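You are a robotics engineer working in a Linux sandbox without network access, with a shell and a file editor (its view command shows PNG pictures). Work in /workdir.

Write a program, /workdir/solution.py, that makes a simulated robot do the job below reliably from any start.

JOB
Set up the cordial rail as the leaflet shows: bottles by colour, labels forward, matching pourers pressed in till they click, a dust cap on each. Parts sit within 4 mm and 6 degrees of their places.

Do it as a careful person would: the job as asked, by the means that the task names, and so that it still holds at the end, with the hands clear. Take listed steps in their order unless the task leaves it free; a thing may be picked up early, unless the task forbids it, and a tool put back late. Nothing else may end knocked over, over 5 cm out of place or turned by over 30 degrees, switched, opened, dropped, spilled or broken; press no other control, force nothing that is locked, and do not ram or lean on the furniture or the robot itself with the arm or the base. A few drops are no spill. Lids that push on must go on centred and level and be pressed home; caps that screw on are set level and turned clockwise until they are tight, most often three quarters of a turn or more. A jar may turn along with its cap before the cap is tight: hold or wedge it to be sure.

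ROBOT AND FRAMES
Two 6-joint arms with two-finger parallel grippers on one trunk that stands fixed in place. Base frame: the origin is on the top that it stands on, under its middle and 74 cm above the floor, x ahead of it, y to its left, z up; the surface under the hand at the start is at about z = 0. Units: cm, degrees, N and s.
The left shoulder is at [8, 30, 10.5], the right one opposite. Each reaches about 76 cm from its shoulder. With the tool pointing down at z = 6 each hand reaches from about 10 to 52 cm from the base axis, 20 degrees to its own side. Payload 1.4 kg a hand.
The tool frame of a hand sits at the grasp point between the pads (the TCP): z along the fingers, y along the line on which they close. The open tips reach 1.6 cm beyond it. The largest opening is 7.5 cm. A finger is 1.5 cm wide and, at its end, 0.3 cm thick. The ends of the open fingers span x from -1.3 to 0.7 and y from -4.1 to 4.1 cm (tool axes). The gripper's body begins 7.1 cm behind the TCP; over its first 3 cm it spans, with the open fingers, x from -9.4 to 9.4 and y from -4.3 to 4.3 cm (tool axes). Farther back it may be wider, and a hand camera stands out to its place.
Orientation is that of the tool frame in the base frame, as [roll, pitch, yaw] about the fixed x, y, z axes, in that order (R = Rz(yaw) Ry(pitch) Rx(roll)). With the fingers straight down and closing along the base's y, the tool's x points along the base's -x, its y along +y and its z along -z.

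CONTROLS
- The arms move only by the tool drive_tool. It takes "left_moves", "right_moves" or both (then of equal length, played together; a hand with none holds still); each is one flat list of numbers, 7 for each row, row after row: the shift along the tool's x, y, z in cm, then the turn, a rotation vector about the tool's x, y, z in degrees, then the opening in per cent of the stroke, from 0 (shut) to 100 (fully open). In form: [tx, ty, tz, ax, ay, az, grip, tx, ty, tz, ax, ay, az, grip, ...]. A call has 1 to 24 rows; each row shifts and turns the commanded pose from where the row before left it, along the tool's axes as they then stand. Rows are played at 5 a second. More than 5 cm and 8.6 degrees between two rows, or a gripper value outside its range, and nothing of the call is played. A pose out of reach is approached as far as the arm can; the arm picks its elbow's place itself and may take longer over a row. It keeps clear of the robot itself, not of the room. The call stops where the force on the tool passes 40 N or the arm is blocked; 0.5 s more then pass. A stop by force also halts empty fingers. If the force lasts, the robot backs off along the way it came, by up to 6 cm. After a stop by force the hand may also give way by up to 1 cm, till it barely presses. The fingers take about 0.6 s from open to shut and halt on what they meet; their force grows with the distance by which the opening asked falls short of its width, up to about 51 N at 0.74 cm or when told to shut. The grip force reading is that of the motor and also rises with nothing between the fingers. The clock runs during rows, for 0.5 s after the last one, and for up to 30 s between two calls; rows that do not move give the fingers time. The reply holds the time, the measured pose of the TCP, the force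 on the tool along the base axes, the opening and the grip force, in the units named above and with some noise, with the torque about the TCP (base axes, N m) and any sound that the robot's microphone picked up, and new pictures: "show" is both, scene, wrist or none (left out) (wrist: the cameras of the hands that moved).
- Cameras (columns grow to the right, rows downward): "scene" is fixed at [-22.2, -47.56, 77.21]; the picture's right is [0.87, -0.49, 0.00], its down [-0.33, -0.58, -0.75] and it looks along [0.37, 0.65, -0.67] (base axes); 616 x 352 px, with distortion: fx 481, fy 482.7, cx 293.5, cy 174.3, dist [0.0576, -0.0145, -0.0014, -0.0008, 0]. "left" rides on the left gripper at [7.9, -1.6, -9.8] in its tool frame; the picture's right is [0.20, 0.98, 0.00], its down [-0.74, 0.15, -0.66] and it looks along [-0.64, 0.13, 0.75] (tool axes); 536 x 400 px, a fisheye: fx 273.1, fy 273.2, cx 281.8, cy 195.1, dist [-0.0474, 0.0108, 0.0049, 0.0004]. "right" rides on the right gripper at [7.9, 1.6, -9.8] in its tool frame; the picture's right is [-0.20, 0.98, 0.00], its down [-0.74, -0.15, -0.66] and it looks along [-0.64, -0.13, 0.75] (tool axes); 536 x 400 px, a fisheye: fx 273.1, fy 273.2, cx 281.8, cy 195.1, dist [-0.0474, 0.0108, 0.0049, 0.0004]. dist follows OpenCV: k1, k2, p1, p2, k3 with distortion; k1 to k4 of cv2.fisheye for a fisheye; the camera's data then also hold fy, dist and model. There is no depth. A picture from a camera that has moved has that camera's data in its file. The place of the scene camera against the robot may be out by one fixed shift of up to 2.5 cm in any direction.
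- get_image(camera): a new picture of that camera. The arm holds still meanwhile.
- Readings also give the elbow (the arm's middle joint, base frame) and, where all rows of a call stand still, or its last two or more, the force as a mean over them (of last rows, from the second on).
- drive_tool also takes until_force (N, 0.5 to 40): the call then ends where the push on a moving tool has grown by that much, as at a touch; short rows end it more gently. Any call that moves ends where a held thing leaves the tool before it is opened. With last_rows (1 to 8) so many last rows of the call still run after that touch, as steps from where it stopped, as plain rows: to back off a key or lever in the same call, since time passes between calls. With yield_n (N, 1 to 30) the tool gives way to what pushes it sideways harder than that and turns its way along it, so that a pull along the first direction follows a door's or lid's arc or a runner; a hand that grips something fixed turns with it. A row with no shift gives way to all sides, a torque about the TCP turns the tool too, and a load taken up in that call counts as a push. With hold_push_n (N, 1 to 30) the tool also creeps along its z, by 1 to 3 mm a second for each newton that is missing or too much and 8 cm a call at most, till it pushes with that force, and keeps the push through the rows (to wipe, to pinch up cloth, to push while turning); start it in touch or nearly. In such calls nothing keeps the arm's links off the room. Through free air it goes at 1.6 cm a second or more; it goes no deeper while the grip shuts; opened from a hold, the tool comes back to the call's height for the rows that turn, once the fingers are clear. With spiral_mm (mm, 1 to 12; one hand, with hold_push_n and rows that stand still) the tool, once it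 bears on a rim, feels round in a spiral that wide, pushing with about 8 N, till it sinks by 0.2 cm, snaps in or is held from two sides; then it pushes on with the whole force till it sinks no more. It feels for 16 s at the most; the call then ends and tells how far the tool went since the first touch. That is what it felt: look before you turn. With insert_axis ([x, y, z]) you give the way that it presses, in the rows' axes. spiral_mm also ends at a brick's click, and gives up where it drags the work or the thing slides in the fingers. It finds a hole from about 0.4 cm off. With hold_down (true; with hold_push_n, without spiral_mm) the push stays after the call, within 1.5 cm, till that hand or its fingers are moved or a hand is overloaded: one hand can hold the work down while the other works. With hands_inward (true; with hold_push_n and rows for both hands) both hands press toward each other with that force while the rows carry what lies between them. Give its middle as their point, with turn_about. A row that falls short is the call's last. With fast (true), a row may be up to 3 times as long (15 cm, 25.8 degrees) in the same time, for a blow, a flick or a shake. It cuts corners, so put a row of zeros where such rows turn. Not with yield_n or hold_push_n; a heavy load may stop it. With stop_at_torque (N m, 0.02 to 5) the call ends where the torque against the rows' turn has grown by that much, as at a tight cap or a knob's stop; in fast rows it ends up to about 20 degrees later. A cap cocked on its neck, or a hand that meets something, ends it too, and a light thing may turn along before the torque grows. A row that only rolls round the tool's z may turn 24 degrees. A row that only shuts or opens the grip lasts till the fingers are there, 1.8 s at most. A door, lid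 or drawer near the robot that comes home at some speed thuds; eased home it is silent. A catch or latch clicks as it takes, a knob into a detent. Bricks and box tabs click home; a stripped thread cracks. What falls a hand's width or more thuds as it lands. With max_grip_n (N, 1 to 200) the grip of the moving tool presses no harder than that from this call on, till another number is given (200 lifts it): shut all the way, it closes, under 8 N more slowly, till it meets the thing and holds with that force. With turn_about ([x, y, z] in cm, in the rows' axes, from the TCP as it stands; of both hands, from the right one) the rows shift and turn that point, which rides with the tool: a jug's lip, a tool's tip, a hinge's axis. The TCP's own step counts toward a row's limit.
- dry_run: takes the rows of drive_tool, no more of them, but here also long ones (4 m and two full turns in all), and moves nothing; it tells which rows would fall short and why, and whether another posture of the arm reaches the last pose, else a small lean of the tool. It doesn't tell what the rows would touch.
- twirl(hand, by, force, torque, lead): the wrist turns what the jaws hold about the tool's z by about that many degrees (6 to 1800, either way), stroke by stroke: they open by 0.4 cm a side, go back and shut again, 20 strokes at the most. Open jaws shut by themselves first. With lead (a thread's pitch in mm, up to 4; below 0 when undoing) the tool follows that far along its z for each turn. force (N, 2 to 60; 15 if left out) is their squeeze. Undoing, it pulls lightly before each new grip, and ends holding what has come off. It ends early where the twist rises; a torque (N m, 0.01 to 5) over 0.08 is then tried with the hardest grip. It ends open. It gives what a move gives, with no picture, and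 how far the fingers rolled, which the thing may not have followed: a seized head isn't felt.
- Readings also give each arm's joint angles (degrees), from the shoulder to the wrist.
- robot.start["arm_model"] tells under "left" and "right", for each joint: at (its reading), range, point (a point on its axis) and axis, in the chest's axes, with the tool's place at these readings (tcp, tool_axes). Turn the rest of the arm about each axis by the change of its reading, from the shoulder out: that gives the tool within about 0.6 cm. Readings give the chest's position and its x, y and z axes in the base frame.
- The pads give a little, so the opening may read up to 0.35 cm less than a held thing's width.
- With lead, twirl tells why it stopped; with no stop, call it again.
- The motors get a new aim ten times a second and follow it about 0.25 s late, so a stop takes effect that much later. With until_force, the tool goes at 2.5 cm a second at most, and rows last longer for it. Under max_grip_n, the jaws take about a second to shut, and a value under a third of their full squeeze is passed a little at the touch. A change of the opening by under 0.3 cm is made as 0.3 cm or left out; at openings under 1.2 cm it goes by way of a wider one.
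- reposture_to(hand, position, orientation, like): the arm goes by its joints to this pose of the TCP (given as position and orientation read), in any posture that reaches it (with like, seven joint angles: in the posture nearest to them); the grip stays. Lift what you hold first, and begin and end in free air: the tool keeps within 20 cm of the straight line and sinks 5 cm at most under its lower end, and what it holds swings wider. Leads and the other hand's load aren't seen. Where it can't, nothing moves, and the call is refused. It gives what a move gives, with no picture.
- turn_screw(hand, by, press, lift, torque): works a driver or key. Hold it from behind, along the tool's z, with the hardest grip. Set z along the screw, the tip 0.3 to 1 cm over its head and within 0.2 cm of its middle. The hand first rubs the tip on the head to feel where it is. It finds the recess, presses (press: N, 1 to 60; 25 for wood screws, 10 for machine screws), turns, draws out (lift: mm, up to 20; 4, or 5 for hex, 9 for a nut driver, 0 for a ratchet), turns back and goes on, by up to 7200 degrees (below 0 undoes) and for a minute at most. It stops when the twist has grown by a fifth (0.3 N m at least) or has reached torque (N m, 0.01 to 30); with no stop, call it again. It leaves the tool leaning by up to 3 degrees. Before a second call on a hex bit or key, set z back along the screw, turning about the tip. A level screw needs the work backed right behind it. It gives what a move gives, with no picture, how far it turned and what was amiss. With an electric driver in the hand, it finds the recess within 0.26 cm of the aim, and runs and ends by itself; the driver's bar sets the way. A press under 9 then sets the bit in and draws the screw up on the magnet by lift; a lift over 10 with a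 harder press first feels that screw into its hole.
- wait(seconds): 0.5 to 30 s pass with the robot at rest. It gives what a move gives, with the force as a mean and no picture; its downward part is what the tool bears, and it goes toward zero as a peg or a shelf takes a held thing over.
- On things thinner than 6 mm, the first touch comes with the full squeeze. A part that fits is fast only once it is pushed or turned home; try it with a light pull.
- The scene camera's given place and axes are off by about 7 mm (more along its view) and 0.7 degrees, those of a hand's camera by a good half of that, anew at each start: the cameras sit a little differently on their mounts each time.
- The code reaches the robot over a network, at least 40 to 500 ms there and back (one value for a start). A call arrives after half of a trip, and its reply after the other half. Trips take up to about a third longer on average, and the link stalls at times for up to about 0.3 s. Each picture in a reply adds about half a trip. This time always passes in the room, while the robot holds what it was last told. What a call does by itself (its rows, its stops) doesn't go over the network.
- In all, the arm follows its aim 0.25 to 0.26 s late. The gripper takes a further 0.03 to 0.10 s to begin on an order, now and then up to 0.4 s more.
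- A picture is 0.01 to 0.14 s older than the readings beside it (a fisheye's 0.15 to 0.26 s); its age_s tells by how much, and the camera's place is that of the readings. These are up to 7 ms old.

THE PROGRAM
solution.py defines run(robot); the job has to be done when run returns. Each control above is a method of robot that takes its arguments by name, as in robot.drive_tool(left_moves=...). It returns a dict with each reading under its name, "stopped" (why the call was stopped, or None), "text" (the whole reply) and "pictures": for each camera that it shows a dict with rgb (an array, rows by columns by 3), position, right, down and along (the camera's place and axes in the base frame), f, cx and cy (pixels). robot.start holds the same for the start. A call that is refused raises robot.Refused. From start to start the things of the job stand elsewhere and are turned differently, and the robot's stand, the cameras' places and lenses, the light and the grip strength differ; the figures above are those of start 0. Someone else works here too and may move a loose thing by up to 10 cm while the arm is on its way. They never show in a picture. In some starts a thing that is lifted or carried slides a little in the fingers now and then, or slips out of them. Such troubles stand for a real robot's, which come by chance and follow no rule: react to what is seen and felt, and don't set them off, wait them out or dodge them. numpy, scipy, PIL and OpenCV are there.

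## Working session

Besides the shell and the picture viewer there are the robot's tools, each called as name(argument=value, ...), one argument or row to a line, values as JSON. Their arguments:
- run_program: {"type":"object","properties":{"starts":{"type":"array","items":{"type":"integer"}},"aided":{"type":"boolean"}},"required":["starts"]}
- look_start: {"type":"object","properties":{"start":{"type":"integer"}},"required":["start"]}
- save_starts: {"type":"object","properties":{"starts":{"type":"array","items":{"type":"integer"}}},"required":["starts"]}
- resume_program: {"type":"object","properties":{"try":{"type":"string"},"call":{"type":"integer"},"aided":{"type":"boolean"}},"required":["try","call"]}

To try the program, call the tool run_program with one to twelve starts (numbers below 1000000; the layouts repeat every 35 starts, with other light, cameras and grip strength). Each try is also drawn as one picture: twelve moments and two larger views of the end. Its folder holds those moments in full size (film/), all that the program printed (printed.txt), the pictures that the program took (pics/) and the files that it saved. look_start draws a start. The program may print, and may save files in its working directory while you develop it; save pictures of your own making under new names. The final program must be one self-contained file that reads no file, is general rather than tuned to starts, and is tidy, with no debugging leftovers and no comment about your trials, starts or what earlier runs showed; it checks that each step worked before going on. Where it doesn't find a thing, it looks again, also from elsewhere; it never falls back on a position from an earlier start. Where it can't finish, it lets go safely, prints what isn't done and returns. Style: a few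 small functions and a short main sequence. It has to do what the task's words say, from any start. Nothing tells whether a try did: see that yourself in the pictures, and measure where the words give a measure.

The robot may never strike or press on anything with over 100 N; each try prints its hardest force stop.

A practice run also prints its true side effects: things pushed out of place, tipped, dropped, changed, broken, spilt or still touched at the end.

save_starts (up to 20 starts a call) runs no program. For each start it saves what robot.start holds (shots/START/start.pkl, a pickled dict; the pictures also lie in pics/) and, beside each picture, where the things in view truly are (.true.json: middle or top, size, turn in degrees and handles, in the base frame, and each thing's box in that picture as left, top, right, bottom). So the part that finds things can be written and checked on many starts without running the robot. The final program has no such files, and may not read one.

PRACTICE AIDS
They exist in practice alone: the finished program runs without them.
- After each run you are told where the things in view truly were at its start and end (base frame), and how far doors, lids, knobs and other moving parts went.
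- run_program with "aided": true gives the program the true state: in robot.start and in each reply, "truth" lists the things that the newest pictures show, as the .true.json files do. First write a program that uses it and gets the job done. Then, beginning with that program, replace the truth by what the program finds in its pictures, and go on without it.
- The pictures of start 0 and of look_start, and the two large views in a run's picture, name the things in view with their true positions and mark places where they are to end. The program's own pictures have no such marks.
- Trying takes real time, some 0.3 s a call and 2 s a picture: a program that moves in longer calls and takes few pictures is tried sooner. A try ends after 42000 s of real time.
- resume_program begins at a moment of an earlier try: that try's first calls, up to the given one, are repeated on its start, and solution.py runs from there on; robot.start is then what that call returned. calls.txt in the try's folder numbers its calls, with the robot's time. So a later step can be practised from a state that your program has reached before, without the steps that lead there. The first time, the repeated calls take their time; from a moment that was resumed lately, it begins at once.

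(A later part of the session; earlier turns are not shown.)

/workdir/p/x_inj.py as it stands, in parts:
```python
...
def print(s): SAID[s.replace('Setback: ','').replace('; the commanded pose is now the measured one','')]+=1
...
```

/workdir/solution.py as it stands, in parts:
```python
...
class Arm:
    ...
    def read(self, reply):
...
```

run_program(
  starts=[1017,1018,1019,1020,1021,1022,1023,1024,1025],
)

```text
start 1017: the program ran to its end; ended at 3508 s after 1582 calls; force stops 0; side effects: none; picture: runs/052_start1017/film.png
truly, at the start (base frame, cm): cherry cordial bottle middle [47.6, 41.9, 8.3], turned 17.0 degrees; black dust cap middle [23.9, -22.4, 3.4], turned -92.0 degrees; lemon cordial bottle middle [22.6, 11.3, 8.3], turned -112.0 degrees; black dust cap middle [43.7, -36.0, 2.6], turned 9.0 degrees; mint cordial bottle middle [19.7, 35.7, 8.3], turned -81.0 degrees; black dust cap middle [20.3, -21.8, 3.4], turned -80.0 degrees; violet cordial bottle middle [34.2, 34.7, 8.3], turned 32.0 degrees; black dust cap middle [20.3, -35.1, 2.6], turned 85.0 degrees; red pourer middle [29.9, -22.6, 4.8], turned -92.0 degrees; yellow pourer middle [36.1, -16.6, 1.5], turned -135.0 degrees; green pourer middle [32.7, -33.6, 1.5], turned -12.0 degrees; purple pourer middle [42.1, -26.8, 1.5], turned -18.0 degrees; pourer holder middle [27.3, -25.5, 1.5], turned -92.0 degrees; leaflet middle [60.1, -1.5, 13.3], turned -84.0 degrees
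truly, at the end (base frame, cm): black dust cap middle [36.1, 9.3, 20.8], turned -88.0 degrees; black dust cap middle [35.9, -7.7, 20.8], turned 22.0 degrees; mint cordial bottle middle [35.9, 0.8, 8.8], turned -89.0 degrees; black dust cap middle [35.9, 17.7, 20.8], turned -80.0 degrees; violet cordial bottle middle [36.0, -7.6, 8.8], turned -92.0 degrees; black dust cap middle [35.9, 0.8, 20.8], turned -171.0 degrees; yellow pourer middle [36.2, 9.2, 18.8], turned -177.0 degrees; green pourer middle [35.9, 0.8, 18.8], turned -155.0 degrees; purple pourer middle [36.0, -7.6, 18.8], turned -171.0 degrees
The rail is set up.

start 1018: the program ran to its end; ended at 2919 s after 1483 calls; force stops 0; side effects: none; picture: runs/052_start1018/film.png
truly, at the start (base frame, cm): cherry cordial bottle middle [69.2, 36.3, 8.3], turned -7.0 degrees; black dust cap middle [24.2, 3.0, 2.6], turned -157.0 degrees; lemon cordial bottle middle [53.7, 36.1, 8.3], turned -14.0 degrees; black dust cap middle [8.0, -7.7, 2.6], turned -5.0 degrees; mint cordial bottle middle [59.2, 51.0, 8.3], turned -21.0 degrees; black dust cap middle [23.2, 9.9, 2.6], turned 161.0 degrees; violet cordial bottle middle [63.5, 20.3, 8.3], turned -25.0 degrees; black dust cap middle [11.8, -2.0, 3.4], turned -137.0 degrees; red pourer middle [26.5, -1.5, 1.5], turned -54.0 degrees; yellow pourer middle [33.2, -15.5, 1.5], turned -115.0 degrees; green pourer middle [19.4, -10.0, 4.8], turned -137.0 degrees; purple pourer middle [27.0, -19.1, 1.5], turned 37.0 degrees; pourer holder middle [19.8, -6.1, 1.5], turned -137.0 degrees; leaflet middle [64.6, 0.3, 13.3], turned -136.0 degrees
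truly, at the end (base frame, cm): cherry cordial bottle middle [51.9, 22.4, 8.8], turned -136.0 degrees; black dust cap middle [34.2, 4.7, 20.8], turned -8.0 degrees; lemon cordial bottle middle [46.0, 16.4, 8.8], turned -136.0 degrees; black dust cap middle [40.3, 10.5, 20.8], turned 89.0 degrees; mint cordial bottle middle [40.4, 10.5, 8.8], turned -137.0 degrees; black dust cap middle [46.0, 16.4, 20.8], turned -125.0 degrees; violet cordial bottle middle [34.3, 4.6, 8.8], turned -136.0 degrees; black dust cap middle [51.9, 22.4, 20.8], turned -70.0 degrees; red pourer middle [51.9, 22.4, 18.8], turned -179.0 degrees; yellow pourer middle [46.0, 16.4, 18.8], turned 104.0 degrees; green pourer middle [40.4, 10.5, 18.8], turned -69.0 degrees; purple pourer middle [34.3, 4.6, 18.8], turned -131.0 degrees
Setback: stopped in row 16 (left hand): the held thing left the tool; the commanded pose is now the measured one
Setback: the cap cannot be set down as it is held
The rail is set up.

start 1019: the program ran to its end; ended at 3089 s after 1495 calls; force stops 0; side effects: none; picture: runs/052_start1019/film.png
truly, at the start (base frame, cm): cherry cordial bottle middle [39.7, 37.5, 8.3], turned 5.0 degrees; black dust cap middle [25.7, -29.7, 3.4], turned -90.0 degrees; lemon cordial bottle middle [10.8, 14.4, 8.3], turned 60.0 degrees; black dust cap middle [20.9, -44.9, 2.6], turned 157.0 degrees; mint cordial bottle middle [26.7, 43.2, 8.3], turned 85.0 degrees; black dust cap middle [20.3, -26.9, 3.4], turned -150.0 degrees; violet cordial bottle middle [39.2, 19.1, 8.3], turned 33.0 degrees; black dust cap middle [22.2, -37.9, 3.4], turned 27.0 degrees; red pourer middle [31.7, -29.8, 4.8], turned -90.0 degrees; yellow pourer middle [51.5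, -36.6, 1.5], turned -6.0 degrees; green pourer middle [38.2, -46.5, 1.5], turned 103.0 degrees; purple pourer middle [41.8, -39.7, 1.5], turned -178.0 degrees; pourer holder middle [29.2, -32.8, 1.5], turned -90.0 degrees; leaflet middle [59.8, -7.9, 13.3], turned -98.0 degrees
truly, at the end (base frame, cm): cherry cordial bottle middle [35.9, 7.8, 8.8], turned -91.0 degrees; black dust cap middle [36.0, -17.7, 20.8], turned -45.0 degrees; lemon cordial bottle middle [36.1, -0.7, 8.8], turned -88.0 degrees; black dust cap middle [36.1, -0.9, 20.9], turned -52.0 degrees; mint cordial bottle middle [35.8, -9.1, 8.8], turned -91.0 degrees; black dust cap middle [36.0, 7.7, 20.8], turned -123.0 degrees; violet cordial bottle middle [36.0, -17.8, 8.8], turned -90.0 degrees; black dust cap middle [35.7, -9.1, 20.9], turned 112.0 degrees; red pourer middle [35.9, 7.8, 18.8], turned -67.0 degrees; green pourer middle [35.8, -9.1, 18.8], turned -148.0 degrees; purple pourer middle [36.0, -17.8, 18.8], turned 158.0 degrees
Setback: a pose is out of reach
The rail is set up.

start 1020: the program ran to its end; ended at 3563 s after 1666 calls; force stops 0; side effects: none; picture: runs/052_start1020/film.png
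truly, at the start (base frame, cm): cherry cordial bottle middle [79.7, 22.5, 8.3], turned -27.0 degrees; black dust cap middle [20.3, 3.9, 0.9], turned -45.0 degrees; lemon cordial bottle middle [58.3, 31.7, 8.3], turned 61.0 degrees; black dust cap middle [14.7, -3.2, 3.4], turned -91.0 degrees; mint cordial bottle middle [66.5, 51.9, 8.3], turned -138.0 degrees; black dust cap middle [22.5, 14.0, 2.6], turned 74.0 degrees; violet cordial bottle middle [61.8, 41.4, 8.3], turned -122.0 degrees; black dust cap middle [4.1, -6.8, 0.9], turned -45.0 degrees; red pourer middle [24.1, -2.3, 1.5], turned 138.0 degrees; yellow pourer middle [31.6, -5.7, 1.5], turned 84.0 degrees; purple pourer middle [30.9, -15.5, 1.5], turned 44.0 degrees; pourer holder middle [17.9, -7.2, 1.5], turned -135.0 degrees; leaflet middle [59.5, -1.5, 13.3], turned -138.0 degrees
truly, at the end (base frame, cm): cherry cordial bottle middle [52.1, 22.5, 8.8], turned -134.0 degrees; black dust cap middle [40.3, 10.6, 20.9], turned 166.0 degrees; lemon cordial bottle middle [45.9, 16.4, 8.8], turned -133.0 degrees; black dust cap middle [45.8, 16.4, 20.8], turned -2.0 degrees; mint cordial bottle middle [40.4, 10.5, 8.8], turned -134.0 degrees; black dust cap middle [51.9, 22.5, 20.9], turned 175.0 degrees; violet cordial bottle middle [34.5, 4.5, 8.8], turned -135.0 degrees; black dust cap middle [34.4, 4.6, 20.9], turned 46.0 degrees; red pourer middle [52.1, 22.5, 18.8], turned -118.0 degrees; yellow pourer middle [45.9, 16.4, 18.8], turned -141.0 degrees; green pourer middle [40.4, 10.5, 18.8], turned -114.0 degrees; purple pourer middle [34.5, 4.5, 18.8], turned -125.0 degrees
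Setback: stopped in row 7 (left hand): the held thing left the tool; the commanded pose is now the measured one
Setback: the yellow pourer cannot be set down as it is held
Setback: the right arm fell short
Setback: the right arm fell short
Setback: the cap cannot be set down as it is held
The rail is set up.

start 1021: the program ran to its end; ended at 2868 s after 1395 calls; force stops 0; side effects: none; picture: runs/052_start1021/film.png
truly, at the start (base frame, cm): cherry cordial bottle middle [51.5, 40.8, 8.3], turned -4.0 degrees; black dust cap middle [27.5, -5.5, 2.6], turned -61.0 degrees; lemon cordial bottle middle [38.6, 38.2, 8.3], turned 175.0 degrees; black dust cap middle [25.2, -35.8, 3.4], turned 56.0 degrees; mint cordial bottle middle [26.4, 40.8, 8.3], turned -92.0 degrees; black dust cap middle [28.4, -14.4, 2.6], turned -122.0 degrees; violet cordial bottle middle [37.5, 25.9, 8.3], turned 64.0 degrees; black dust cap middle [21.4, -40.9, 0.9], turned 19.0 degrees; red pourer middle [40.3, -12.9, 1.5], turned 169.0 degrees; yellow pourer middle [37.5, -23.4, 1.5], turned -103.0 degrees; green pourer middle [28.1, -31.9, 4.8], turned -71.0 degrees; purple pourer middle [33.3, -30.1, 4.8], turned -71.0 degrees; pourer holder middle [24.8, -29.8, 1.5], turned -71.0 degrees; leaflet middle [62.1, 13.2, 13.3], turned -90.0 degrees
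truly, at the end (base frame, cm): black dust cap middle [36.2, 17.7, 20.8], turned -13.0 degrees; lemon cordial bottle middle [36.1, 9.1, 8.8], turned -89.0 degrees; black dust cap middle [35.8, -7.8, 20.8], turned 74.0 degrees; mint cordial bottle middle [36.0, 0.9, 8.8], turned -90.0 degrees; violet cordial bottle middle [35.8, -7.7, 8.8], turned -89.0 degrees; black dust cap middle [35.9, 0.8, 20.8], turned 135.0 degrees; yellow pourer middle [36.1, 9.1, 18.8], turned -132.0 degrees; green pourer middle [36.0, 0.9, 18.8], turned 14.0 degrees; purple pourer middle [35.8, -7.7, 18.8], turned -49.0 degrees
The rail is set up.

start 1022: the program ran to its end; ended at 3597 s after 1550 calls; force stops 0; side effects: none; picture: runs/052_start1022/film.png
truly, at the start (base frame, cm): cherry cordial bottle middle [43.9, 35.1, 8.3], turned -96.0 degrees; black dust cap middle [25.9, -26.9, 3.4], turned -84.0 degrees; lemon cordial bottle middle [18.7, 11.9, 8.3], turned 128.0 degrees; black dust cap middle [24.7, -30.6, 3.4], turned -29.0 degrees; mint cordial bottle middle [27.3, 36.4, 8.3], turned -39.0 degrees; black dust cap middle [20.9, -27.5, 3.4], turned -84.0 degrees; violet cordial bottle middle [43.4, 26.8, 8.3], turned 125.0 degrees; black dust cap middle [8.3, -43.9, 2.6], turned -1.0 degrees; red pourer middle [30.0, -21.2, 1.5], turned 180.0 degrees; yellow pourer middle [37.0, -20.4, 1.5], turned -26.0 degrees; green pourer middle [32.2, -37.7, 1.5], turned 2.0 degrees; purple pourer middle [38.7, -36.5, 1.5], turned -122.0 degrees; pourer holder middle [29.7, -29.6, 1.5], turned -84.0 degrees; leaflet middle [54.1, -2.1, 13.3], turned -86.0 degrees
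truly, at the end (base frame, cm): cherry cordial bottle middle [31.0, 12.7, 8.8], turned -91.0 degrees; black dust cap middle [31.1, 4.3, 20.8], turned -79.0 degrees; lemon cordial bottle middle [31.1, 4.2, 8.8], turned -88.0 degrees; black dust cap middle [31.1, -12.8, 20.8], turned -16.0 degrees; mint cordial bottle middle [30.9, -4.1, 8.8], turned -90.0 degrees; black dust cap middle [31.0, 12.8, 20.8], turned -57.0 degrees; violet cordial bottle middle [31.1, -12.8, 8.8], turned -89.0 degrees; black dust cap middle [30.7, -4.2, 20.9], turned -149.0 degrees; red pourer middle [31.0, 12.7, 18.8], turned 142.0 degrees; yellow pourer middle [31.1, 4.2, 18.8], turned -117.0 degrees; green pourer middle [30.9, -4.1, 18.8], turned -143.0 degrees; purple pourer middle [31.1, -12.8, 18.8], turned 123.0 degrees
The rail is set up.

start 1023: the program ran to its end; ended at 3500 s after 1449 calls; force stops 0; side effects: none; picture: runs/052_start1023/film.png
truly, at the start (base frame, cm): cherry cordial bottle middle [57.3, 32.0, 8.3], turned 60.0 degrees; black dust cap middle [29.8, -20.3, 3.4], turned 73.0 degrees; lemon cordial bottle middle [22.2, 6.6, 8.3], turned 34.0 degrees; black dust cap middle [22.2, -39.7, 2.6], turned 90.0 degrees; mint cordial bottle middle [27.2, 39.5, 8.3], turned -80.0 degrees; black dust cap middle [26.5, -8.9, 0.9], turned -22.0 degrees; violet cordial bottle middle [46.9, 24.8, 8.3], turned -117.0 degrees; black dust cap middle [23.4, -20.7, 3.4], turned -110.0 degrees; red pourer middle [35.8, -18.9, 4.8], turned -110.0 degrees; yellow pourer middle [43.9, -16.5, 1.5], turned 147.0 degrees; green pourer middle [39.7, -37.2, 1.5], turned 6.0 degrees; purple pourer middle [51.0, -29.3, 1.5], turned -55.0 degrees; pourer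 holder middle [32.4, -20.8, 1.5], turned -110.0 degrees; leaflet middle [62.1, 4.7, 13.3], turned -91.0 degrees
truly, at the end (base frame, cm): cherry cordial bottle middle [35.9, 17.5, 8.8], turned -90.0 degrees; black dust cap middle [36.1, 9.2, 20.8], turned 48.0 degrees; lemon cordial bottle middle [36.2, 9.3, 8.8], turned -89.0 degrees; black dust cap middle [35.7, -7.6, 20.8], turned -105.0 degrees; mint cordial bottle middle [36.2, 0.8, 8.8], turned -89.0 degrees; black dust cap middle [36.1, 0.9, 20.8], turned 20.0 degrees; violet cordial bottle middle [35.9, -7.6, 8.8], turned -90.0 degrees; black dust cap middle [35.8, 17.5, 20.8], turned -108.0 degrees; red pourer middle [35.9, 17.5, 18.8], turned -55.0 degrees; green pourer middle [36.2, 0.8, 18.8], turned -43.0 degrees; purple pourer middle [35.9, -7.6, 18.8], turned -177.0 degrees
Setback: the green pourer is not where it was
The rail is set up.

start 1024: the program ran to its end; ended at 2640 s after 1402 calls; force stops 0; side effects: none; picture: runs/052_start1024/film.png
truly, at the start (base frame, cm): cherry cordial bottle middle [76.0, 29.0, 8.3], turned 130.0 degrees; black dust cap middle [12.7, -6.4, 3.4], turned 179.0 degrees; lemon cordial bottle middle [52.8, 41.3, 8.3], turned 14.0 degrees; black dust cap middle [3.6, -15.3, 0.9], turned -58.0 degrees; mint cordial bottle middle [46.9, 49.0, 8.3], turned -23.0 degrees; black dust cap middle [17.6, 15.8, 2.6], turned -4.0 degrees; violet cordial bottle middle [51.3, 29.6, 8.3], turned 40.0 degrees; black dust cap middle [6.5, -7.8, 3.4], turned -151.0 degrees; red pourer middle [20.8, -7.8, 1.5], turned -23.0 degrees; yellow pourer middle [30.5, -9.9, 1.5], turned 29.0 degrees; green pourer middle [11.9, -17.3, 4.8], turned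 -151.0 degrees; purple pourer middle [14.6, -22.1, 4.8], turned -151.0 degrees; pourer holder middle [13.3, -13.7, 1.5], turned -151.0 degrees; leaflet middle [62.5, -1.7, 13.3], turned -135.0 degrees
truly, at the end (base frame, cm): cherry cordial bottle middle [48.5, 19.0, 8.8], turned -135.0 degrees; lemon cordial bottle middle [42.5, 13.0, 8.8], turned -135.0 degrees; black dust cap middle [30.6, 0.9, 20.8], turned 111.0 degrees; mint cordial bottle middle [36.5, 6.8, 8.8], turned -136.0 degrees; black dust cap middle [42.6, 13.0, 20.8], turned 95.0 degrees; violet cordial bottle middle [30.6, 0.9, 8.8], turned -135.0 degrees; black dust cap middle [36.4, 6.8, 20.8], turned -64.0 degrees; green pourer middle [36.5, 6.8, 18.8], turned -68.0 degrees; purple pourer middle [30.6, 0.9, 18.8], turned -48.0 degrees
The rail is set up.

start 1025: the program ran to its end; ended at 2702 s after 1290 calls; force stops 0; side effects: none; picture: runs/052_start1025/film.png
truly, at the start (base frame, cm): cherry cordial bottle middle [47.0, 12.6, 8.3], turned -49.0 degrees; black dust cap middle [32.1, -55.6, 3.4], turned 82.0 degrees; lemon cordial bottle middle [25.0, -10.2, 8.3], turned 99.0 degrees; black dust cap middle [15.7, -65.6, 2.6], turned 37.0 degrees; mint cordial bottle middle [32.3, 10.5, 8.3], turned 59.0 degrees; black dust cap middle [24.7, -45.0, 2.6], turned 58.0 degrees; violet cordial bottle middle [45.2, -4.8, 8.3], turned -109.0 degrees; black dust cap middle [21.3, -65.1, 2.6], turned 119.0 degrees; red pourer middle [36.5, -53.0, 4.8], turned -90.0 degrees; yellow pourer middle [47.9, -55.9, 1.5], turned 71.0 degrees; green pourer middle [36.7, -65.3, 1.5], turned -18.0 degrees; purple pourer middle [47.1, -61.8, 1.5], turned 59.0 degrees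; pourer holder middle [34.0, -56.0, 1.5], turned -90.0 degrees; scrap tray middle [35.0, 71.0, 1.3], turned -90.0 degrees
truly, at the end (base frame, cm): cherry cordial bottle middle [35.9, -12.4, 8.8], turned -89.0 degrees; black dust cap middle [35.8, -12.4, 20.9], turned 134.0 degrees; lemon cordial bottle middle [36.0, -20.8, 8.8], turned -89.0 degrees; black dust cap middle [35.9, -37.8, 20.9], turned 119.0 degrees; mint cordial bottle middle [36.0, -29.3, 8.8], turned -91.0 degrees; black dust cap middle [36.1, -20.7, 20.8], turned 169.0 degrees; violet cordial bottle middle [36.0, -37.8, 8.8], turned -88.0 degrees; black dust cap middle [36.0, -29.3, 20.8], turned -153.0 degrees; red pourer middle [35.9, -12.4, 18.8], turned -25.0 degrees; yellow pourer middle [36.0, -20.8, 18.8], turned -154.0 degrees; green pourer middle [36.0, -29.3, 18.8], turned -152.0 degrees; purple pourer middle [36.0, -37.8, 18.8], turned -179.0 degrees
The rail is set up.
```

```bash
cd /workdir && export OMP_NUM_THREADS=1; cp solution.py final_052.py; cat > endpics.py <<'E'
import sys,glob,os,cv2,numpy as np
rows=[]
for run in sys.argv[1:]:
    fs=sorted([f for f in glob.glob(f'runs/{run}/pics/*.png') if 'scene' not in f],key=lambda f:int(os.path.basename(f).split('_')[0]))
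    print(run,len(fs),os.path.basename(fs[-1]),open(f'runs/{run}/calls.txt').read().count('get_image'))
    ims=[cv2.resize(cv2.imread(f)[::-1,::-1],(400,298),interpolation=cv2.INTER_AREA) for f in fs[-8::2]]
    cv2.putText(ims[0],run,(4,16),0,.55,(0,255,0),2); rows.append(np.hstack(ims))
cv2.imwrite('tmp/m.png',np.vstack(rows))
E
python3 endpics.py 052_start1017 052_start1019 052_start1021 052_start1023 052_start1024; ls runs/052_start1017 runs/052_start1017/film
```

```text
052_start1017 348 1654_right.png 346
052_start1019 338 1566_right.png 336
052_start1021 321 1465_right.png 319
052_start1023 325 1521_right.png 323
052_start1024 331 1470_left.png 329
runs/052_start1017:
calls.txt
film
film.png
pics
printed.txt
solution.py

runs/052_start1017/film:
00_0s.png
01_61s.png
02_147s.png
03_272s.png
04_552s.png
05_864s.png
06_1185s.png
07_1459s.png
08_1998s.png
09_2478s.png
10_3218s.png
11_3508s.png
```

View /workdir/tmp/m.png

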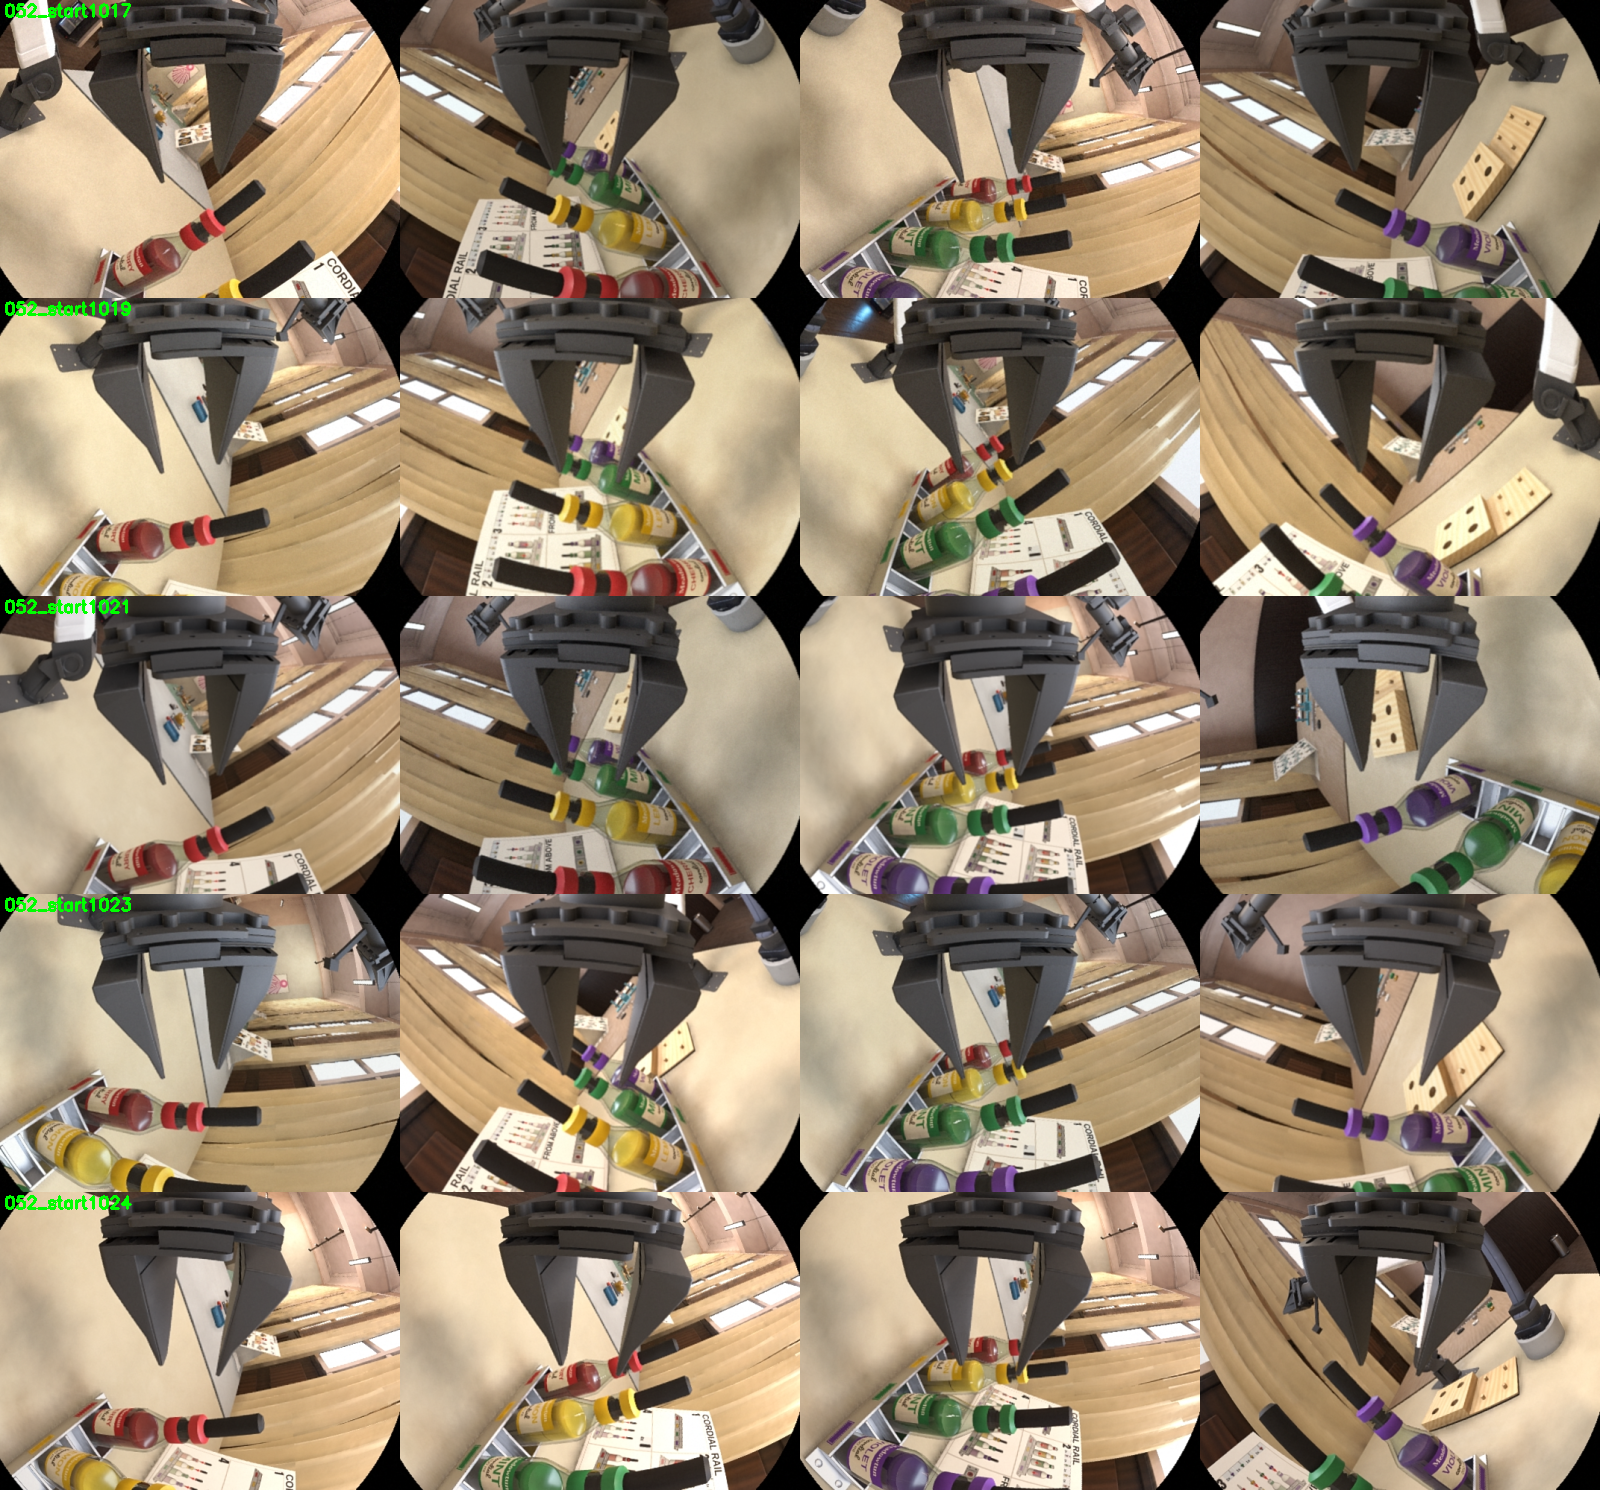

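run_program(
  starts=[1026,1027,1028,1029,1030,1031,1032,1033,1034],
)

```text
start 1026: the program ran to its end; ended at 3074 s after 1337 calls; force stops 0; side effects: none; picture: runs/053_start1026/film.png
truly, at the start (base frame, cm): cherry cordial bottle middle [75.2, 24.3, 8.3], turned 75.0 degrees; black dust cap middle [18.6, 3.7, 2.6], turned -2.0 degrees; lemon cordial bottle middle [54.9, 34.8, 8.3], turned -129.0 degrees; black dust cap middle [12.8, -8.5, 3.4], turned -134.0 degrees; mint cordial bottle middle [61.7, 46.8, 8.3], turned -22.0 degrees; black dust cap middle [14.4, 5.8, 0.9], turned -13.0 degrees; violet cordial bottle middle [63.0, 30.0, 8.3], turned -103.0 degrees; black dust cap middle [8.4, -7.4, 3.4], turned 75.0 degrees; red pourer middle [21.3, -8.3, 4.8], turned -134.0 degrees; yellow pourer middle [25.2, -12.1, 4.8], turned -134.0 degrees; green pourer middle [13.8, -17.0, 1.5], turned 171.0 degrees; purple pourer middle [19.6, -23.8, 1.5], turned -44.0 degrees; pourer holder middle [17.4, -8.7, 1.5], turned -134.0 degrees; leaflet middle [60.9, -1.8, 13.3], turned -137.0 degrees
truly, at the end (base frame, cm): cherry cordial bottle middle [52.2, 22.4, 8.8], turned -136.0 degrees; black dust cap middle [52.0, 22.4, 20.9], turned 20.0 degrees; lemon cordial bottle middle [46.4, 16.4, 8.8], turned -133.0 degrees; black dust cap middle [46.3, 16.4, 20.8], turned -69.0 degrees; mint cordial bottle middle [40.3, 10.4, 8.8], turned -139.0 degrees; black dust cap middle [34.4, 4.4, 20.8], turned -65.0 degrees; violet cordial bottle middle [34.4, 4.4, 8.8], turned -133.0 degrees; black dust cap middle [40.3, 10.5, 20.8], turned 144.0 degrees; red pourer middle [52.2, 22.4, 18.8], turned -71.0 degrees; yellow pourer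 middle [46.4, 16.4, 18.8], turned -113.0 degrees; green pourer middle [40.3, 10.4, 18.8], turned -122.0 degrees; purple pourer middle [34.4, 4.4, 18.8], turned -117.0 degrees
The rail is set up.

start 1027: the program ran to its end; ended at 3886 s after 1475 calls; force stops 0; side effects: none; picture: runs/053_start1027/film.png
truly, at the start (base frame, cm): cherry cordial bottle middle [34.3, 32.2, 8.3], turned 75.0 degrees; black dust cap middle [22.3, -26.8, 3.4], turned -88.0 degrees; lemon cordial bottle middle [19.7, 18.4, 8.3], turned -105.0 degrees; black dust cap middle [22.5, -32.8, 3.4], turned -88.0 degrees; mint cordial bottle middle [34.1, 41.7, 8.3], turned -125.0 degrees; violet cordial bottle middle [35.8, 21.8, 8.3], turned -103.0 degrees; black dust cap middle [19.4, -43.9, 2.6], turned -64.0 degrees; red pourer middle [27.5, -21.7, 1.5], turned -162.0 degrees; yellow pourer middle [39.9, -25.4, 1.5], turned -63.0 degrees; green pourer middle [34.1, -46.1, 1.5], turned -166.0 degrees; purple pourer middle [45.3, -46.6, 1.5], turned 121.0 degrees; pourer holder middle [25.9, -29.7, 1.5], turned -88.0 degrees; leaflet middle [58.5, -14.6, 13.3], turned -87.0 degrees
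truly, at the end (base frame, cm): cherry cordial bottle middle [36.0, 7.7, 8.8], turned -92.0 degrees; black dust cap middle [36.0, -9.2, 20.8], turned -65.0 degrees; lemon cordial bottle middle [36.2, -0.8, 8.8], turned -88.0 degrees; mint cordial bottle middle [36.1, -9.2, 8.8], turned -90.0 degrees; black dust cap middle [36.2, -0.9, 20.8], turned 100.0 degrees; violet cordial bottle middle [36.2, -17.4, 8.8], turned -90.0 degrees; black dust cap middle [36.2, -17.4, 20.8], turned 33.0 degrees; yellow pourer middle [36.2, -0.8, 18.8], turned -133.0 degrees; green pourer middle [36.1, -9.2, 18.8], turned -116.0 degrees; purple pourer middle [36.2, -17.4, 18.8], turned 156.0 degrees
The rail is set up.

start 1028: the program ran to its end; ended at 3887 s after 1480 calls; force stops 0; side effects: none; picture: runs/053_start1028/film.png
truly, at the start (base frame, cm): cherry cordial bottle middle [34.3, 33.5, 8.3], turned -87.0 degrees; black dust cap middle [29.8, -30.4, 3.4], turned -156.0 degrees; lemon cordial bottle middle [24.1, 10.3, 8.3], turned 83.0 degrees; black dust cap middle [30.5, -39.0, 3.4], turned -90.0 degrees; mint cordial bottle middle [18.6, 36.2, 8.3], turned -46.0 degrees; black dust cap middle [25.1, -16.6, 2.6], turned -11.0 degrees; violet cordial bottle middle [38.7, 18.4, 8.3], turned -133.0 degrees; black dust cap middle [25.5, -39.0, 3.4], turned -90.0 degrees; red pourer middle [36.1, -27.7, 1.5], turned -79.0 degrees; yellow pourer middle [44.7, -27.9, 1.5], turned -52.0 degrees; green pourer middle [36.5, -39.0, 4.8], turned -90.0 degrees; purple pourer middle [49.9, -33.6, 1.5], turned 132.0 degrees; pourer holder middle [34.0, -36.0, 1.5], turned -90.0 degrees; leaflet middle [59.6, 6.6, 13.3], turned -92.0 degrees
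truly, at the end (base frame, cm): cherry cordial bottle middle [36.2, 7.4, 8.8], turned -92.0 degrees; black dust cap middle [36.1, -17.6, 20.8], turned -140.0 degrees; lemon cordial bottle middle [36.0, -0.8, 8.8], turned -92.0 degrees; black dust cap middle [35.9, -0.8, 20.8], turned 0.0 degrees; mint cordial bottle middle [36.0, -9.4, 8.8], turned -91.0 degrees; black dust cap middle [36.1, 7.4, 20.9], turned -27.0 degrees; violet cordial bottle middle [36.2, -17.6, 8.8], turned -90.0 degrees; black dust cap middle [36.0, -9.3, 20.8], turned -39.0 degrees; red pourer middle [36.2, 7.4, 18.8], turned 16.0 degrees; yellow pourer middle [36.0, -0.8, 18.8], turned 173.0 degrees; green pourer middle [36.0, -9.4, 18.8], turned -44.0 degrees; purple pourer middle [36.2, -17.6, 18.8], turned -176.0 degrees
The rail is set up.

start 1029: the program ran to its end; ended at 4126 s after 1689 calls; force stops 0; side effects: none; picture: runs/053_start1029/film.png
truly, at the start (base frame, cm): cherry cordial bottle middle [77.1, 36.1, 8.3], turned 110.0 degrees; black dust cap middle [26.9, -3.0, 0.9], turned 141.0 degrees; lemon cordial bottle middle [57.3, 40.3, 8.3], turned -102.0 degrees; black dust cap middle [19.9, -13.1, 3.4], turned -125.0 degrees; mint cordial bottle middle [69.9, 44.3, 8.3], turned -35.0 degrees; black dust cap middle [29.1, 14.1, 2.6], turned 81.0 degrees; violet cordial bottle middle [73.6, 25.7, 8.3], turned 74.0 degrees; black dust cap middle [16.2, -12.1, 3.4], turned -108.0 degrees; red pourer middle [30.6, -6.4, 1.5], turned 121.0 degrees; yellow pourer middle [32.8, -14.8, 4.8], turned -125.0 degrees; green pourer middle [17.9, -19.1, 1.5], turned 93.0 degrees; purple pourer middle [33.4, -23.8, 1.5], turned 39.0 degrees; pourer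 holder middle [24.5, -12.6, 1.5], turned -125.0 degrees; leaflet middle [61.1, -3.3, 13.3], turned -127.0 degrees
truly, at the end (base frame, cm): cherry cordial bottle middle [52.0, 22.5, 8.8], turned -136.0 degrees; black dust cap middle [39.8, 10.4, 20.9], turned 1.0 degrees; lemon cordial bottle middle [46.1, 16.4, 8.8], turned -134.0 degrees; black dust cap middle [46.0, 16.4, 20.8], turned -89.0 degrees; mint cordial bottle middle [39.9, 10.4, 8.8], turned -134.0 degrees; black dust cap middle [34.3, 4.4, 20.8], turned -119.0 degrees; violet cordial bottle middle [34.4, 4.4, 8.8], turned -134.0 degrees; black dust cap middle [51.9, 22.6, 20.8], turned -117.0 degrees; red pourer middle [52.0, 22.5, 18.8], turned -97.0 degrees; yellow pourer middle [46.1, 16.4, 18.8], turned -57.0 degrees; green pourer middle [39.9, 10.4, 18.8], turned 121.0 degrees; purple pourer middle [34.4, 4.4, 18.8], turned -124.0 degrees
Setback: stopped in row 7 (left hand): the held thing left the tool; the commanded pose is now the measured one
Setback: a pose is out of reach
Setback: the left arm fell short
Setback: stopped in row 17 (left hand): the held thing left the tool; the commanded pose is now the measured one
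The rail is set up.

start 1030: the program ran to its end; ended at 3400 s after 1419 calls; force stops 0; side effects: none; picture: runs/053_start1030/film.png
truly, at the start (base frame, cm): cherry cordial bottle middle [70.6, 45.0, 8.3], turned -16.0 degrees; black dust cap middle [20.8, 7.0, 2.6], turned -37.0 degrees; lemon cordial bottle middle [47.6, 32.2, 8.3], turned 92.0 degrees; black dust cap middle [13.6, -9.4, 3.4], turned -153.0 degrees; black dust cap middle [26.0, 9.3, 2.6], turned -139.0 degrees; violet cordial bottle middle [61.4, 17.1, 8.3], turned 109.0 degrees; black dust cap middle [16.2, -6.2, 3.4], turned 155.0 degrees; red pourer middle [31.0, -1.6, 1.5], turned 120.0 degrees; yellow pourer middle [29.1, -18.8, 1.5], turned -138.0 degrees; green pourer middle [16.4, -14.8, 4.8], turned -153.0 degrees; purple pourer middle [18.9, -19.7, 4.8], turned -153.0 degrees; pourer holder middle [17.9, -11.2, 1.5], turned -153.0 degrees; leaflet middle [64.9, -3.8, 13.3], turned -134.0 degrees
truly, at the end (base frame, cm): cherry cordial bottle middle [51.9, 22.3, 8.8], turned -134.0 degrees; black dust cap middle [45.9, 16.6, 20.9], turned -60.0 degrees; lemon cordial bottle middle [46.1, 16.5, 8.8], turned -132.0 degrees; black dust cap middle [34.3, 4.4, 20.8], turned -136.0 degrees; mint cordial bottle middle [40.2, 10.6, 8.8], turned -135.0 degrees; black dust cap middle [51.8, 22.2, 20.9], turned -88.0 degrees; violet cordial bottle middle [34.3, 4.4, 8.8], turned -136.0 degrees; black dust cap middle [40.1, 10.6, 20.8], turned -105.0 degrees; red pourer middle [51.9, 22.3, 18.8], turned -138.0 degrees; yellow pourer middle [46.1, 16.5, 18.8], turned 152.0 degrees; green pourer middle [40.2, 10.6, 18.8], turned -104.0 degrees; purple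 pourer middle [34.3, 4.4, 18.8], turned -119.0 degrees
The rail is set up.

start 1031: the program ran to its end; ended at 2995 s after 1328 calls; force stops 0; side effects: none; picture: runs/053_start1031/film.png
truly, at the start (base frame, cm): cherry cordial bottle middle [56.1, 33.7, 8.3], turned -135.0 degrees; black dust cap middle [17.1, 10.4, 2.6], turned 97.0 degrees; lemon cordial bottle middle [45.9, 31.6, 8.3], turned 171.0 degrees; black dust cap middle [17.0, -1.8, 3.4], turned 69.0 degrees; mint cordial bottle middle [45.3, 55.3, 8.3], turned 48.0 degrees; violet cordial bottle middle [67.1, 26.3, 8.3], turned 69.0 degrees; black dust cap middle [12.5, -20.3, 2.6], turned 148.0 degrees; red pourer middle [28.7, -3.1, 1.5], turned -95.0 degrees; yellow pourer middle [32.7, -14.9, 1.5], turned 12.0 degrees; green pourer middle [17.5, -9.2, 4.8], turned -136.0 degrees; purple pourer middle [20.5, -20.1, 1.5], turned 149.0 degrees; pourer holder middle [17.9, -5.3, 1.5], turned -136.0 degrees; leaflet middle [68.9, 2.8, 13.3], turned -134.0 degrees
truly, at the end (base frame, cm): black dust cap middle [46.2, 16.5, 20.8], turned 63.0 degrees; lemon cordial bottle middle [46.2, 16.5, 8.8], turned -134.0 degrees; mint cordial bottle middle [40.1, 10.4, 8.8], turned -133.0 degrees; black dust cap middle [40.0, 10.5, 20.9], turned -14.0 degrees; violet cordial bottle middle [34.4, 4.5, 8.8], turned -135.0 degrees; black dust cap middle [34.4, 4.6, 20.8], turned -130.0 degrees; yellow pourer middle [46.2, 16.5, 18.8], turned -82.0 degrees; green pourer middle [40.1, 10.4, 18.8], turned -124.0 degrees; purple pourer middle [34.4, 4.5, 18.8], turned -138.0 degrees
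The rail is set up.

start 1032: the program ran to its end; ended at 3433 s after 1508 calls; force stops 0; side effects: none; picture: runs/053_start1032/film.png
truly, at the start (base frame, cm): cherry cordial bottle middle [51.3, 41.7, 8.3], turned -90.0 degrees; black dust cap middle [27.8, -14.9, 2.6], turned -74.0 degrees; lemon cordial bottle middle [41.1, 20.5, 8.3], turned 9.0 degrees; black dust cap middle [31.4, -43.5, 3.4], turned -92.0 degrees; mint cordial bottle middle [28.2, 36.2, 8.3], turned -172.0 degrees; black dust cap middle [26.7, -28.2, 2.6], turned -171.0 degrees; violet cordial bottle middle [51.1, 32.5, 8.3], turned 172.0 degrees; black dust cap middle [26.4, -43.2, 3.4], turned -92.0 degrees; red pourer middle [40.3, -31.2, 1.5], turned -122.0 degrees; yellow pourer middle [49.4, -29.5, 1.5], turned 156.0 degrees; green pourer middle [37.4, -43.7, 4.8], turned -92.0 degrees; purple pourer middle [51.4, -36.8, 1.5], turned -94.0 degrees; pourer holder middle [35.1, -40.6, 1.5], turned -92.0 degrees; leaflet middle [62.2, 3.3, 13.3], turned -93.0 degrees
truly, at the end (base frame, cm): cherry cordial bottle middle [36.0, 7.6, 8.8], turned -91.0 degrees; black dust cap middle [36.0, -17.7, 20.8], turned -30.0 degrees; lemon cordial bottle middle [35.9, -0.8, 8.8], turned -91.0 degrees; black dust cap middle [35.9, 7.6, 20.8], turned -6.0 degrees; mint cordial bottle middle [35.9, -9.2, 8.8], turned -88.0 degrees; black dust cap middle [35.9, -0.8, 20.8], turned -146.0 degrees; violet cordial bottle middle [36.0, -17.7, 8.8], turned -91.0 degrees; black dust cap middle [35.8, -9.2, 20.9], turned -41.0 degrees; red pourer middle [36.0, 7.6, 18.8], turned -133.0 degrees; yellow pourer middle [35.9, -0.8, 18.8], turned 172.0 degrees; green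 pourer middle [35.9, -9.2, 18.8], turned -14.0 degrees; purple pourer middle [36.0, -17.7, 18.8], turned -161.0 degrees
Setback: stopped in row 9 (right hand): the held thing left the tool; the commanded pose is now the measured one
The rail is set up.

start 1033: the program ran to its end; ended at 3303 s after 1342 calls; force stops 0; side effects: none; picture: runs/053_start1033/film.png
truly, at the start (base frame, cm): cherry cordial bottle middle [40.2, 39.9, 8.3], turned -6.0 degrees; black dust cap middle [20.0, -24.5, 2.6], turned -93.0 degrees; lemon cordial bottle middle [15.5, 15.4, 8.3], turned -34.0 degrees; black dust cap middle [29.0, -34.2, 3.4], turned 26.0 degrees; mint cordial bottle middle [30.4, 19.8, 8.3], turned 24.0 degrees; black dust cap middle [16.2, -16.1, 2.6], turned 4.0 degrees; violet cordial bottle middle [45.0, 22.2, 8.3], turned 156.0 degrees; black dust cap middle [26.4, -38.3, 3.4], turned -94.0 degrees; red pourer middle [37.8, -33.0, 4.8], turned -94.0 degrees; yellow pourer middle [43.3, -33.3, 4.8], turned -94.0 degrees; green pourer middle [37.4, -38.9, 4.8], turned -94.0 degrees; purple pourer middle [39.1, -48.4, 1.5], turned -154.0 degrees; pourer holder middle [35.1, -35.8, 1.5], turned -94.0 degrees; leaflet middle [62.9, -3.1, 13.3], turned -89.0 degrees
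truly, at the end (base frame, cm): cherry cordial bottle middle [36.1, 7.7, 8.8], turned -91.0 degrees; black dust cap middle [36.0, 7.7, 20.9], turned -15.0 degrees; lemon cordial bottle middle [35.9, -1.0, 8.8], turned -90.0 degrees; black dust cap middle [36.0, -17.6, 20.9], turned 110.0 degrees; mint cordial bottle middle [36.0, -9.4, 8.8], turned -88.0 degrees; black dust cap middle [36.0, -9.4, 20.8], turned 36.0 degrees; violet cordial bottle middle [36.2, -17.6, 8.8], turned -88.0 degrees; black dust cap middle [35.8, -1.0, 20.8], turned 23.0 degrees; red pourer middle [36.1, 7.7, 18.8], turned -38.0 degrees; yellow pourer middle [35.9, -1.0, 18.8], turned -29.0 degrees; green pourer middle [36.0, -9.4, 18.8], turned -14.0 degrees; purple pourer middle [36.2, -17.6, 18.8], turned -155.0 degrees
The rail is set up.

start 1034: the program ran to its end; ended at 4425 s after 1700 calls; force stops 0; side effects: none; picture: runs/053_start1034/film.png
truly, at the start (base frame, cm): cherry cordial bottle middle [35.8, 47.9, 8.3], turned -87.0 degrees; black dust cap middle [17.7, 14.3, 2.6], turned 48.0 degrees; lemon cordial bottle middle [13.9, 44.6, 8.3], turned 120.0 degrees; black dust cap middle [18.5, -18.0, 3.4], turned -90.0 degrees; mint cordial bottle middle [12.1, 61.2, 8.3], turned -5.0 degrees; black dust cap middle [14.0, -10.4, 3.4], turned 7.0 degrees; violet cordial bottle middle [35.7, 28.3, 8.3], turned 123.0 degrees; black dust cap middle [13.5, -18.0, 3.4], turned -90.0 degrees; red pourer middle [24.1, 1.1, 2.0], turned 39.0 degrees; yellow pourer middle [31.4, 3.1, 1.5], turned 107.0 degrees; green pourer middle [24.5, -17.9, 4.8], turned -90.0 degrees; purple pourer middle [35.0, -17.7, 1.5], turned -111.0 degrees; leaflet middle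 [53.0, 27.4, 13.3], turned -86.0 degrees; pourer holder middle [22.0, -14.9, 1.5], turned -90.0 degrees
truly, at the end (base frame, cm): cherry cordial bottle middle [25.9, 32.5, 8.8], turned -91.0 degrees; black dust cap middle [26.0, 16.0, 20.8], turned 54.0 degrees; lemon cordial bottle middle [25.9, 24.4, 8.8], turned -87.0 degrees; black dust cap middle [25.8, 24.3, 20.8], turned -40.0 degrees; mint cordial bottle middle [26.0, 15.9, 8.8], turned -90.0 degrees; black dust cap middle [25.8, 32.5, 20.8], turned 109.0 degrees; violet cordial bottle middle [26.0, 7.6, 8.8], turned -92.0 degrees; black dust cap middle [26.0, 7.6, 20.8], turned -43.0 degrees; red pourer middle [25.9, 32.5, 18.8], turned -134.0 degrees; yellow pourer middle [25.9, 24.4, 18.8], turned -171.0 degrees; green pourer middle [26.0, 15.9, 18.8], turned -62.0 degrees; purple pourer middle [26.0, 7.6, 18.8], turned -87.0 degrees
The rail is set up.
```

```bash
cd /workdir && md5sum solution.py final.py && python3 endpics.py 053_start1027 053_start1031 && ls -la tmp/m.png && cat endpics.py
```

```text
6a600eaa6f2abf83f647e7bbcb58ad2f  solution.py
6a600eaa6f2abf83f647e7bbcb58ad2f  final.py
053_start1027 334 1553_right.png 332
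053_start1031 318 1400_left.png 316
-rw-r--r-- 1 agent agent 1537661 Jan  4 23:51 tmp/m.png
import sys,glob,os,cv2,numpy as np
rows=[]
for run in sys.argv[1:]:
    fs=sorted([f for f in glob.glob(f'runs/{run}/pics/*.png') if 'scene' not in f],key=lambda f:int(os.path.basename(f).split('_')[0]))
    print(run,len(fs),os.path.basename(fs[-1]),open(f'runs/{run}/calls.txt').read().count('get_image'))
    ims=[cv2.resize(cv2.imread(f)[::-1,::-1],(400,298),interpolation=cv2.INTER_AREA) for f in fs[-8::2]]
    cv2.putText(ims[0],run,(4,16),0,.55,(0,255,0),2); rows.append(np.hstack(ims))
cv2.imwrite('tmp/m.png',np.vstack(rows))
```

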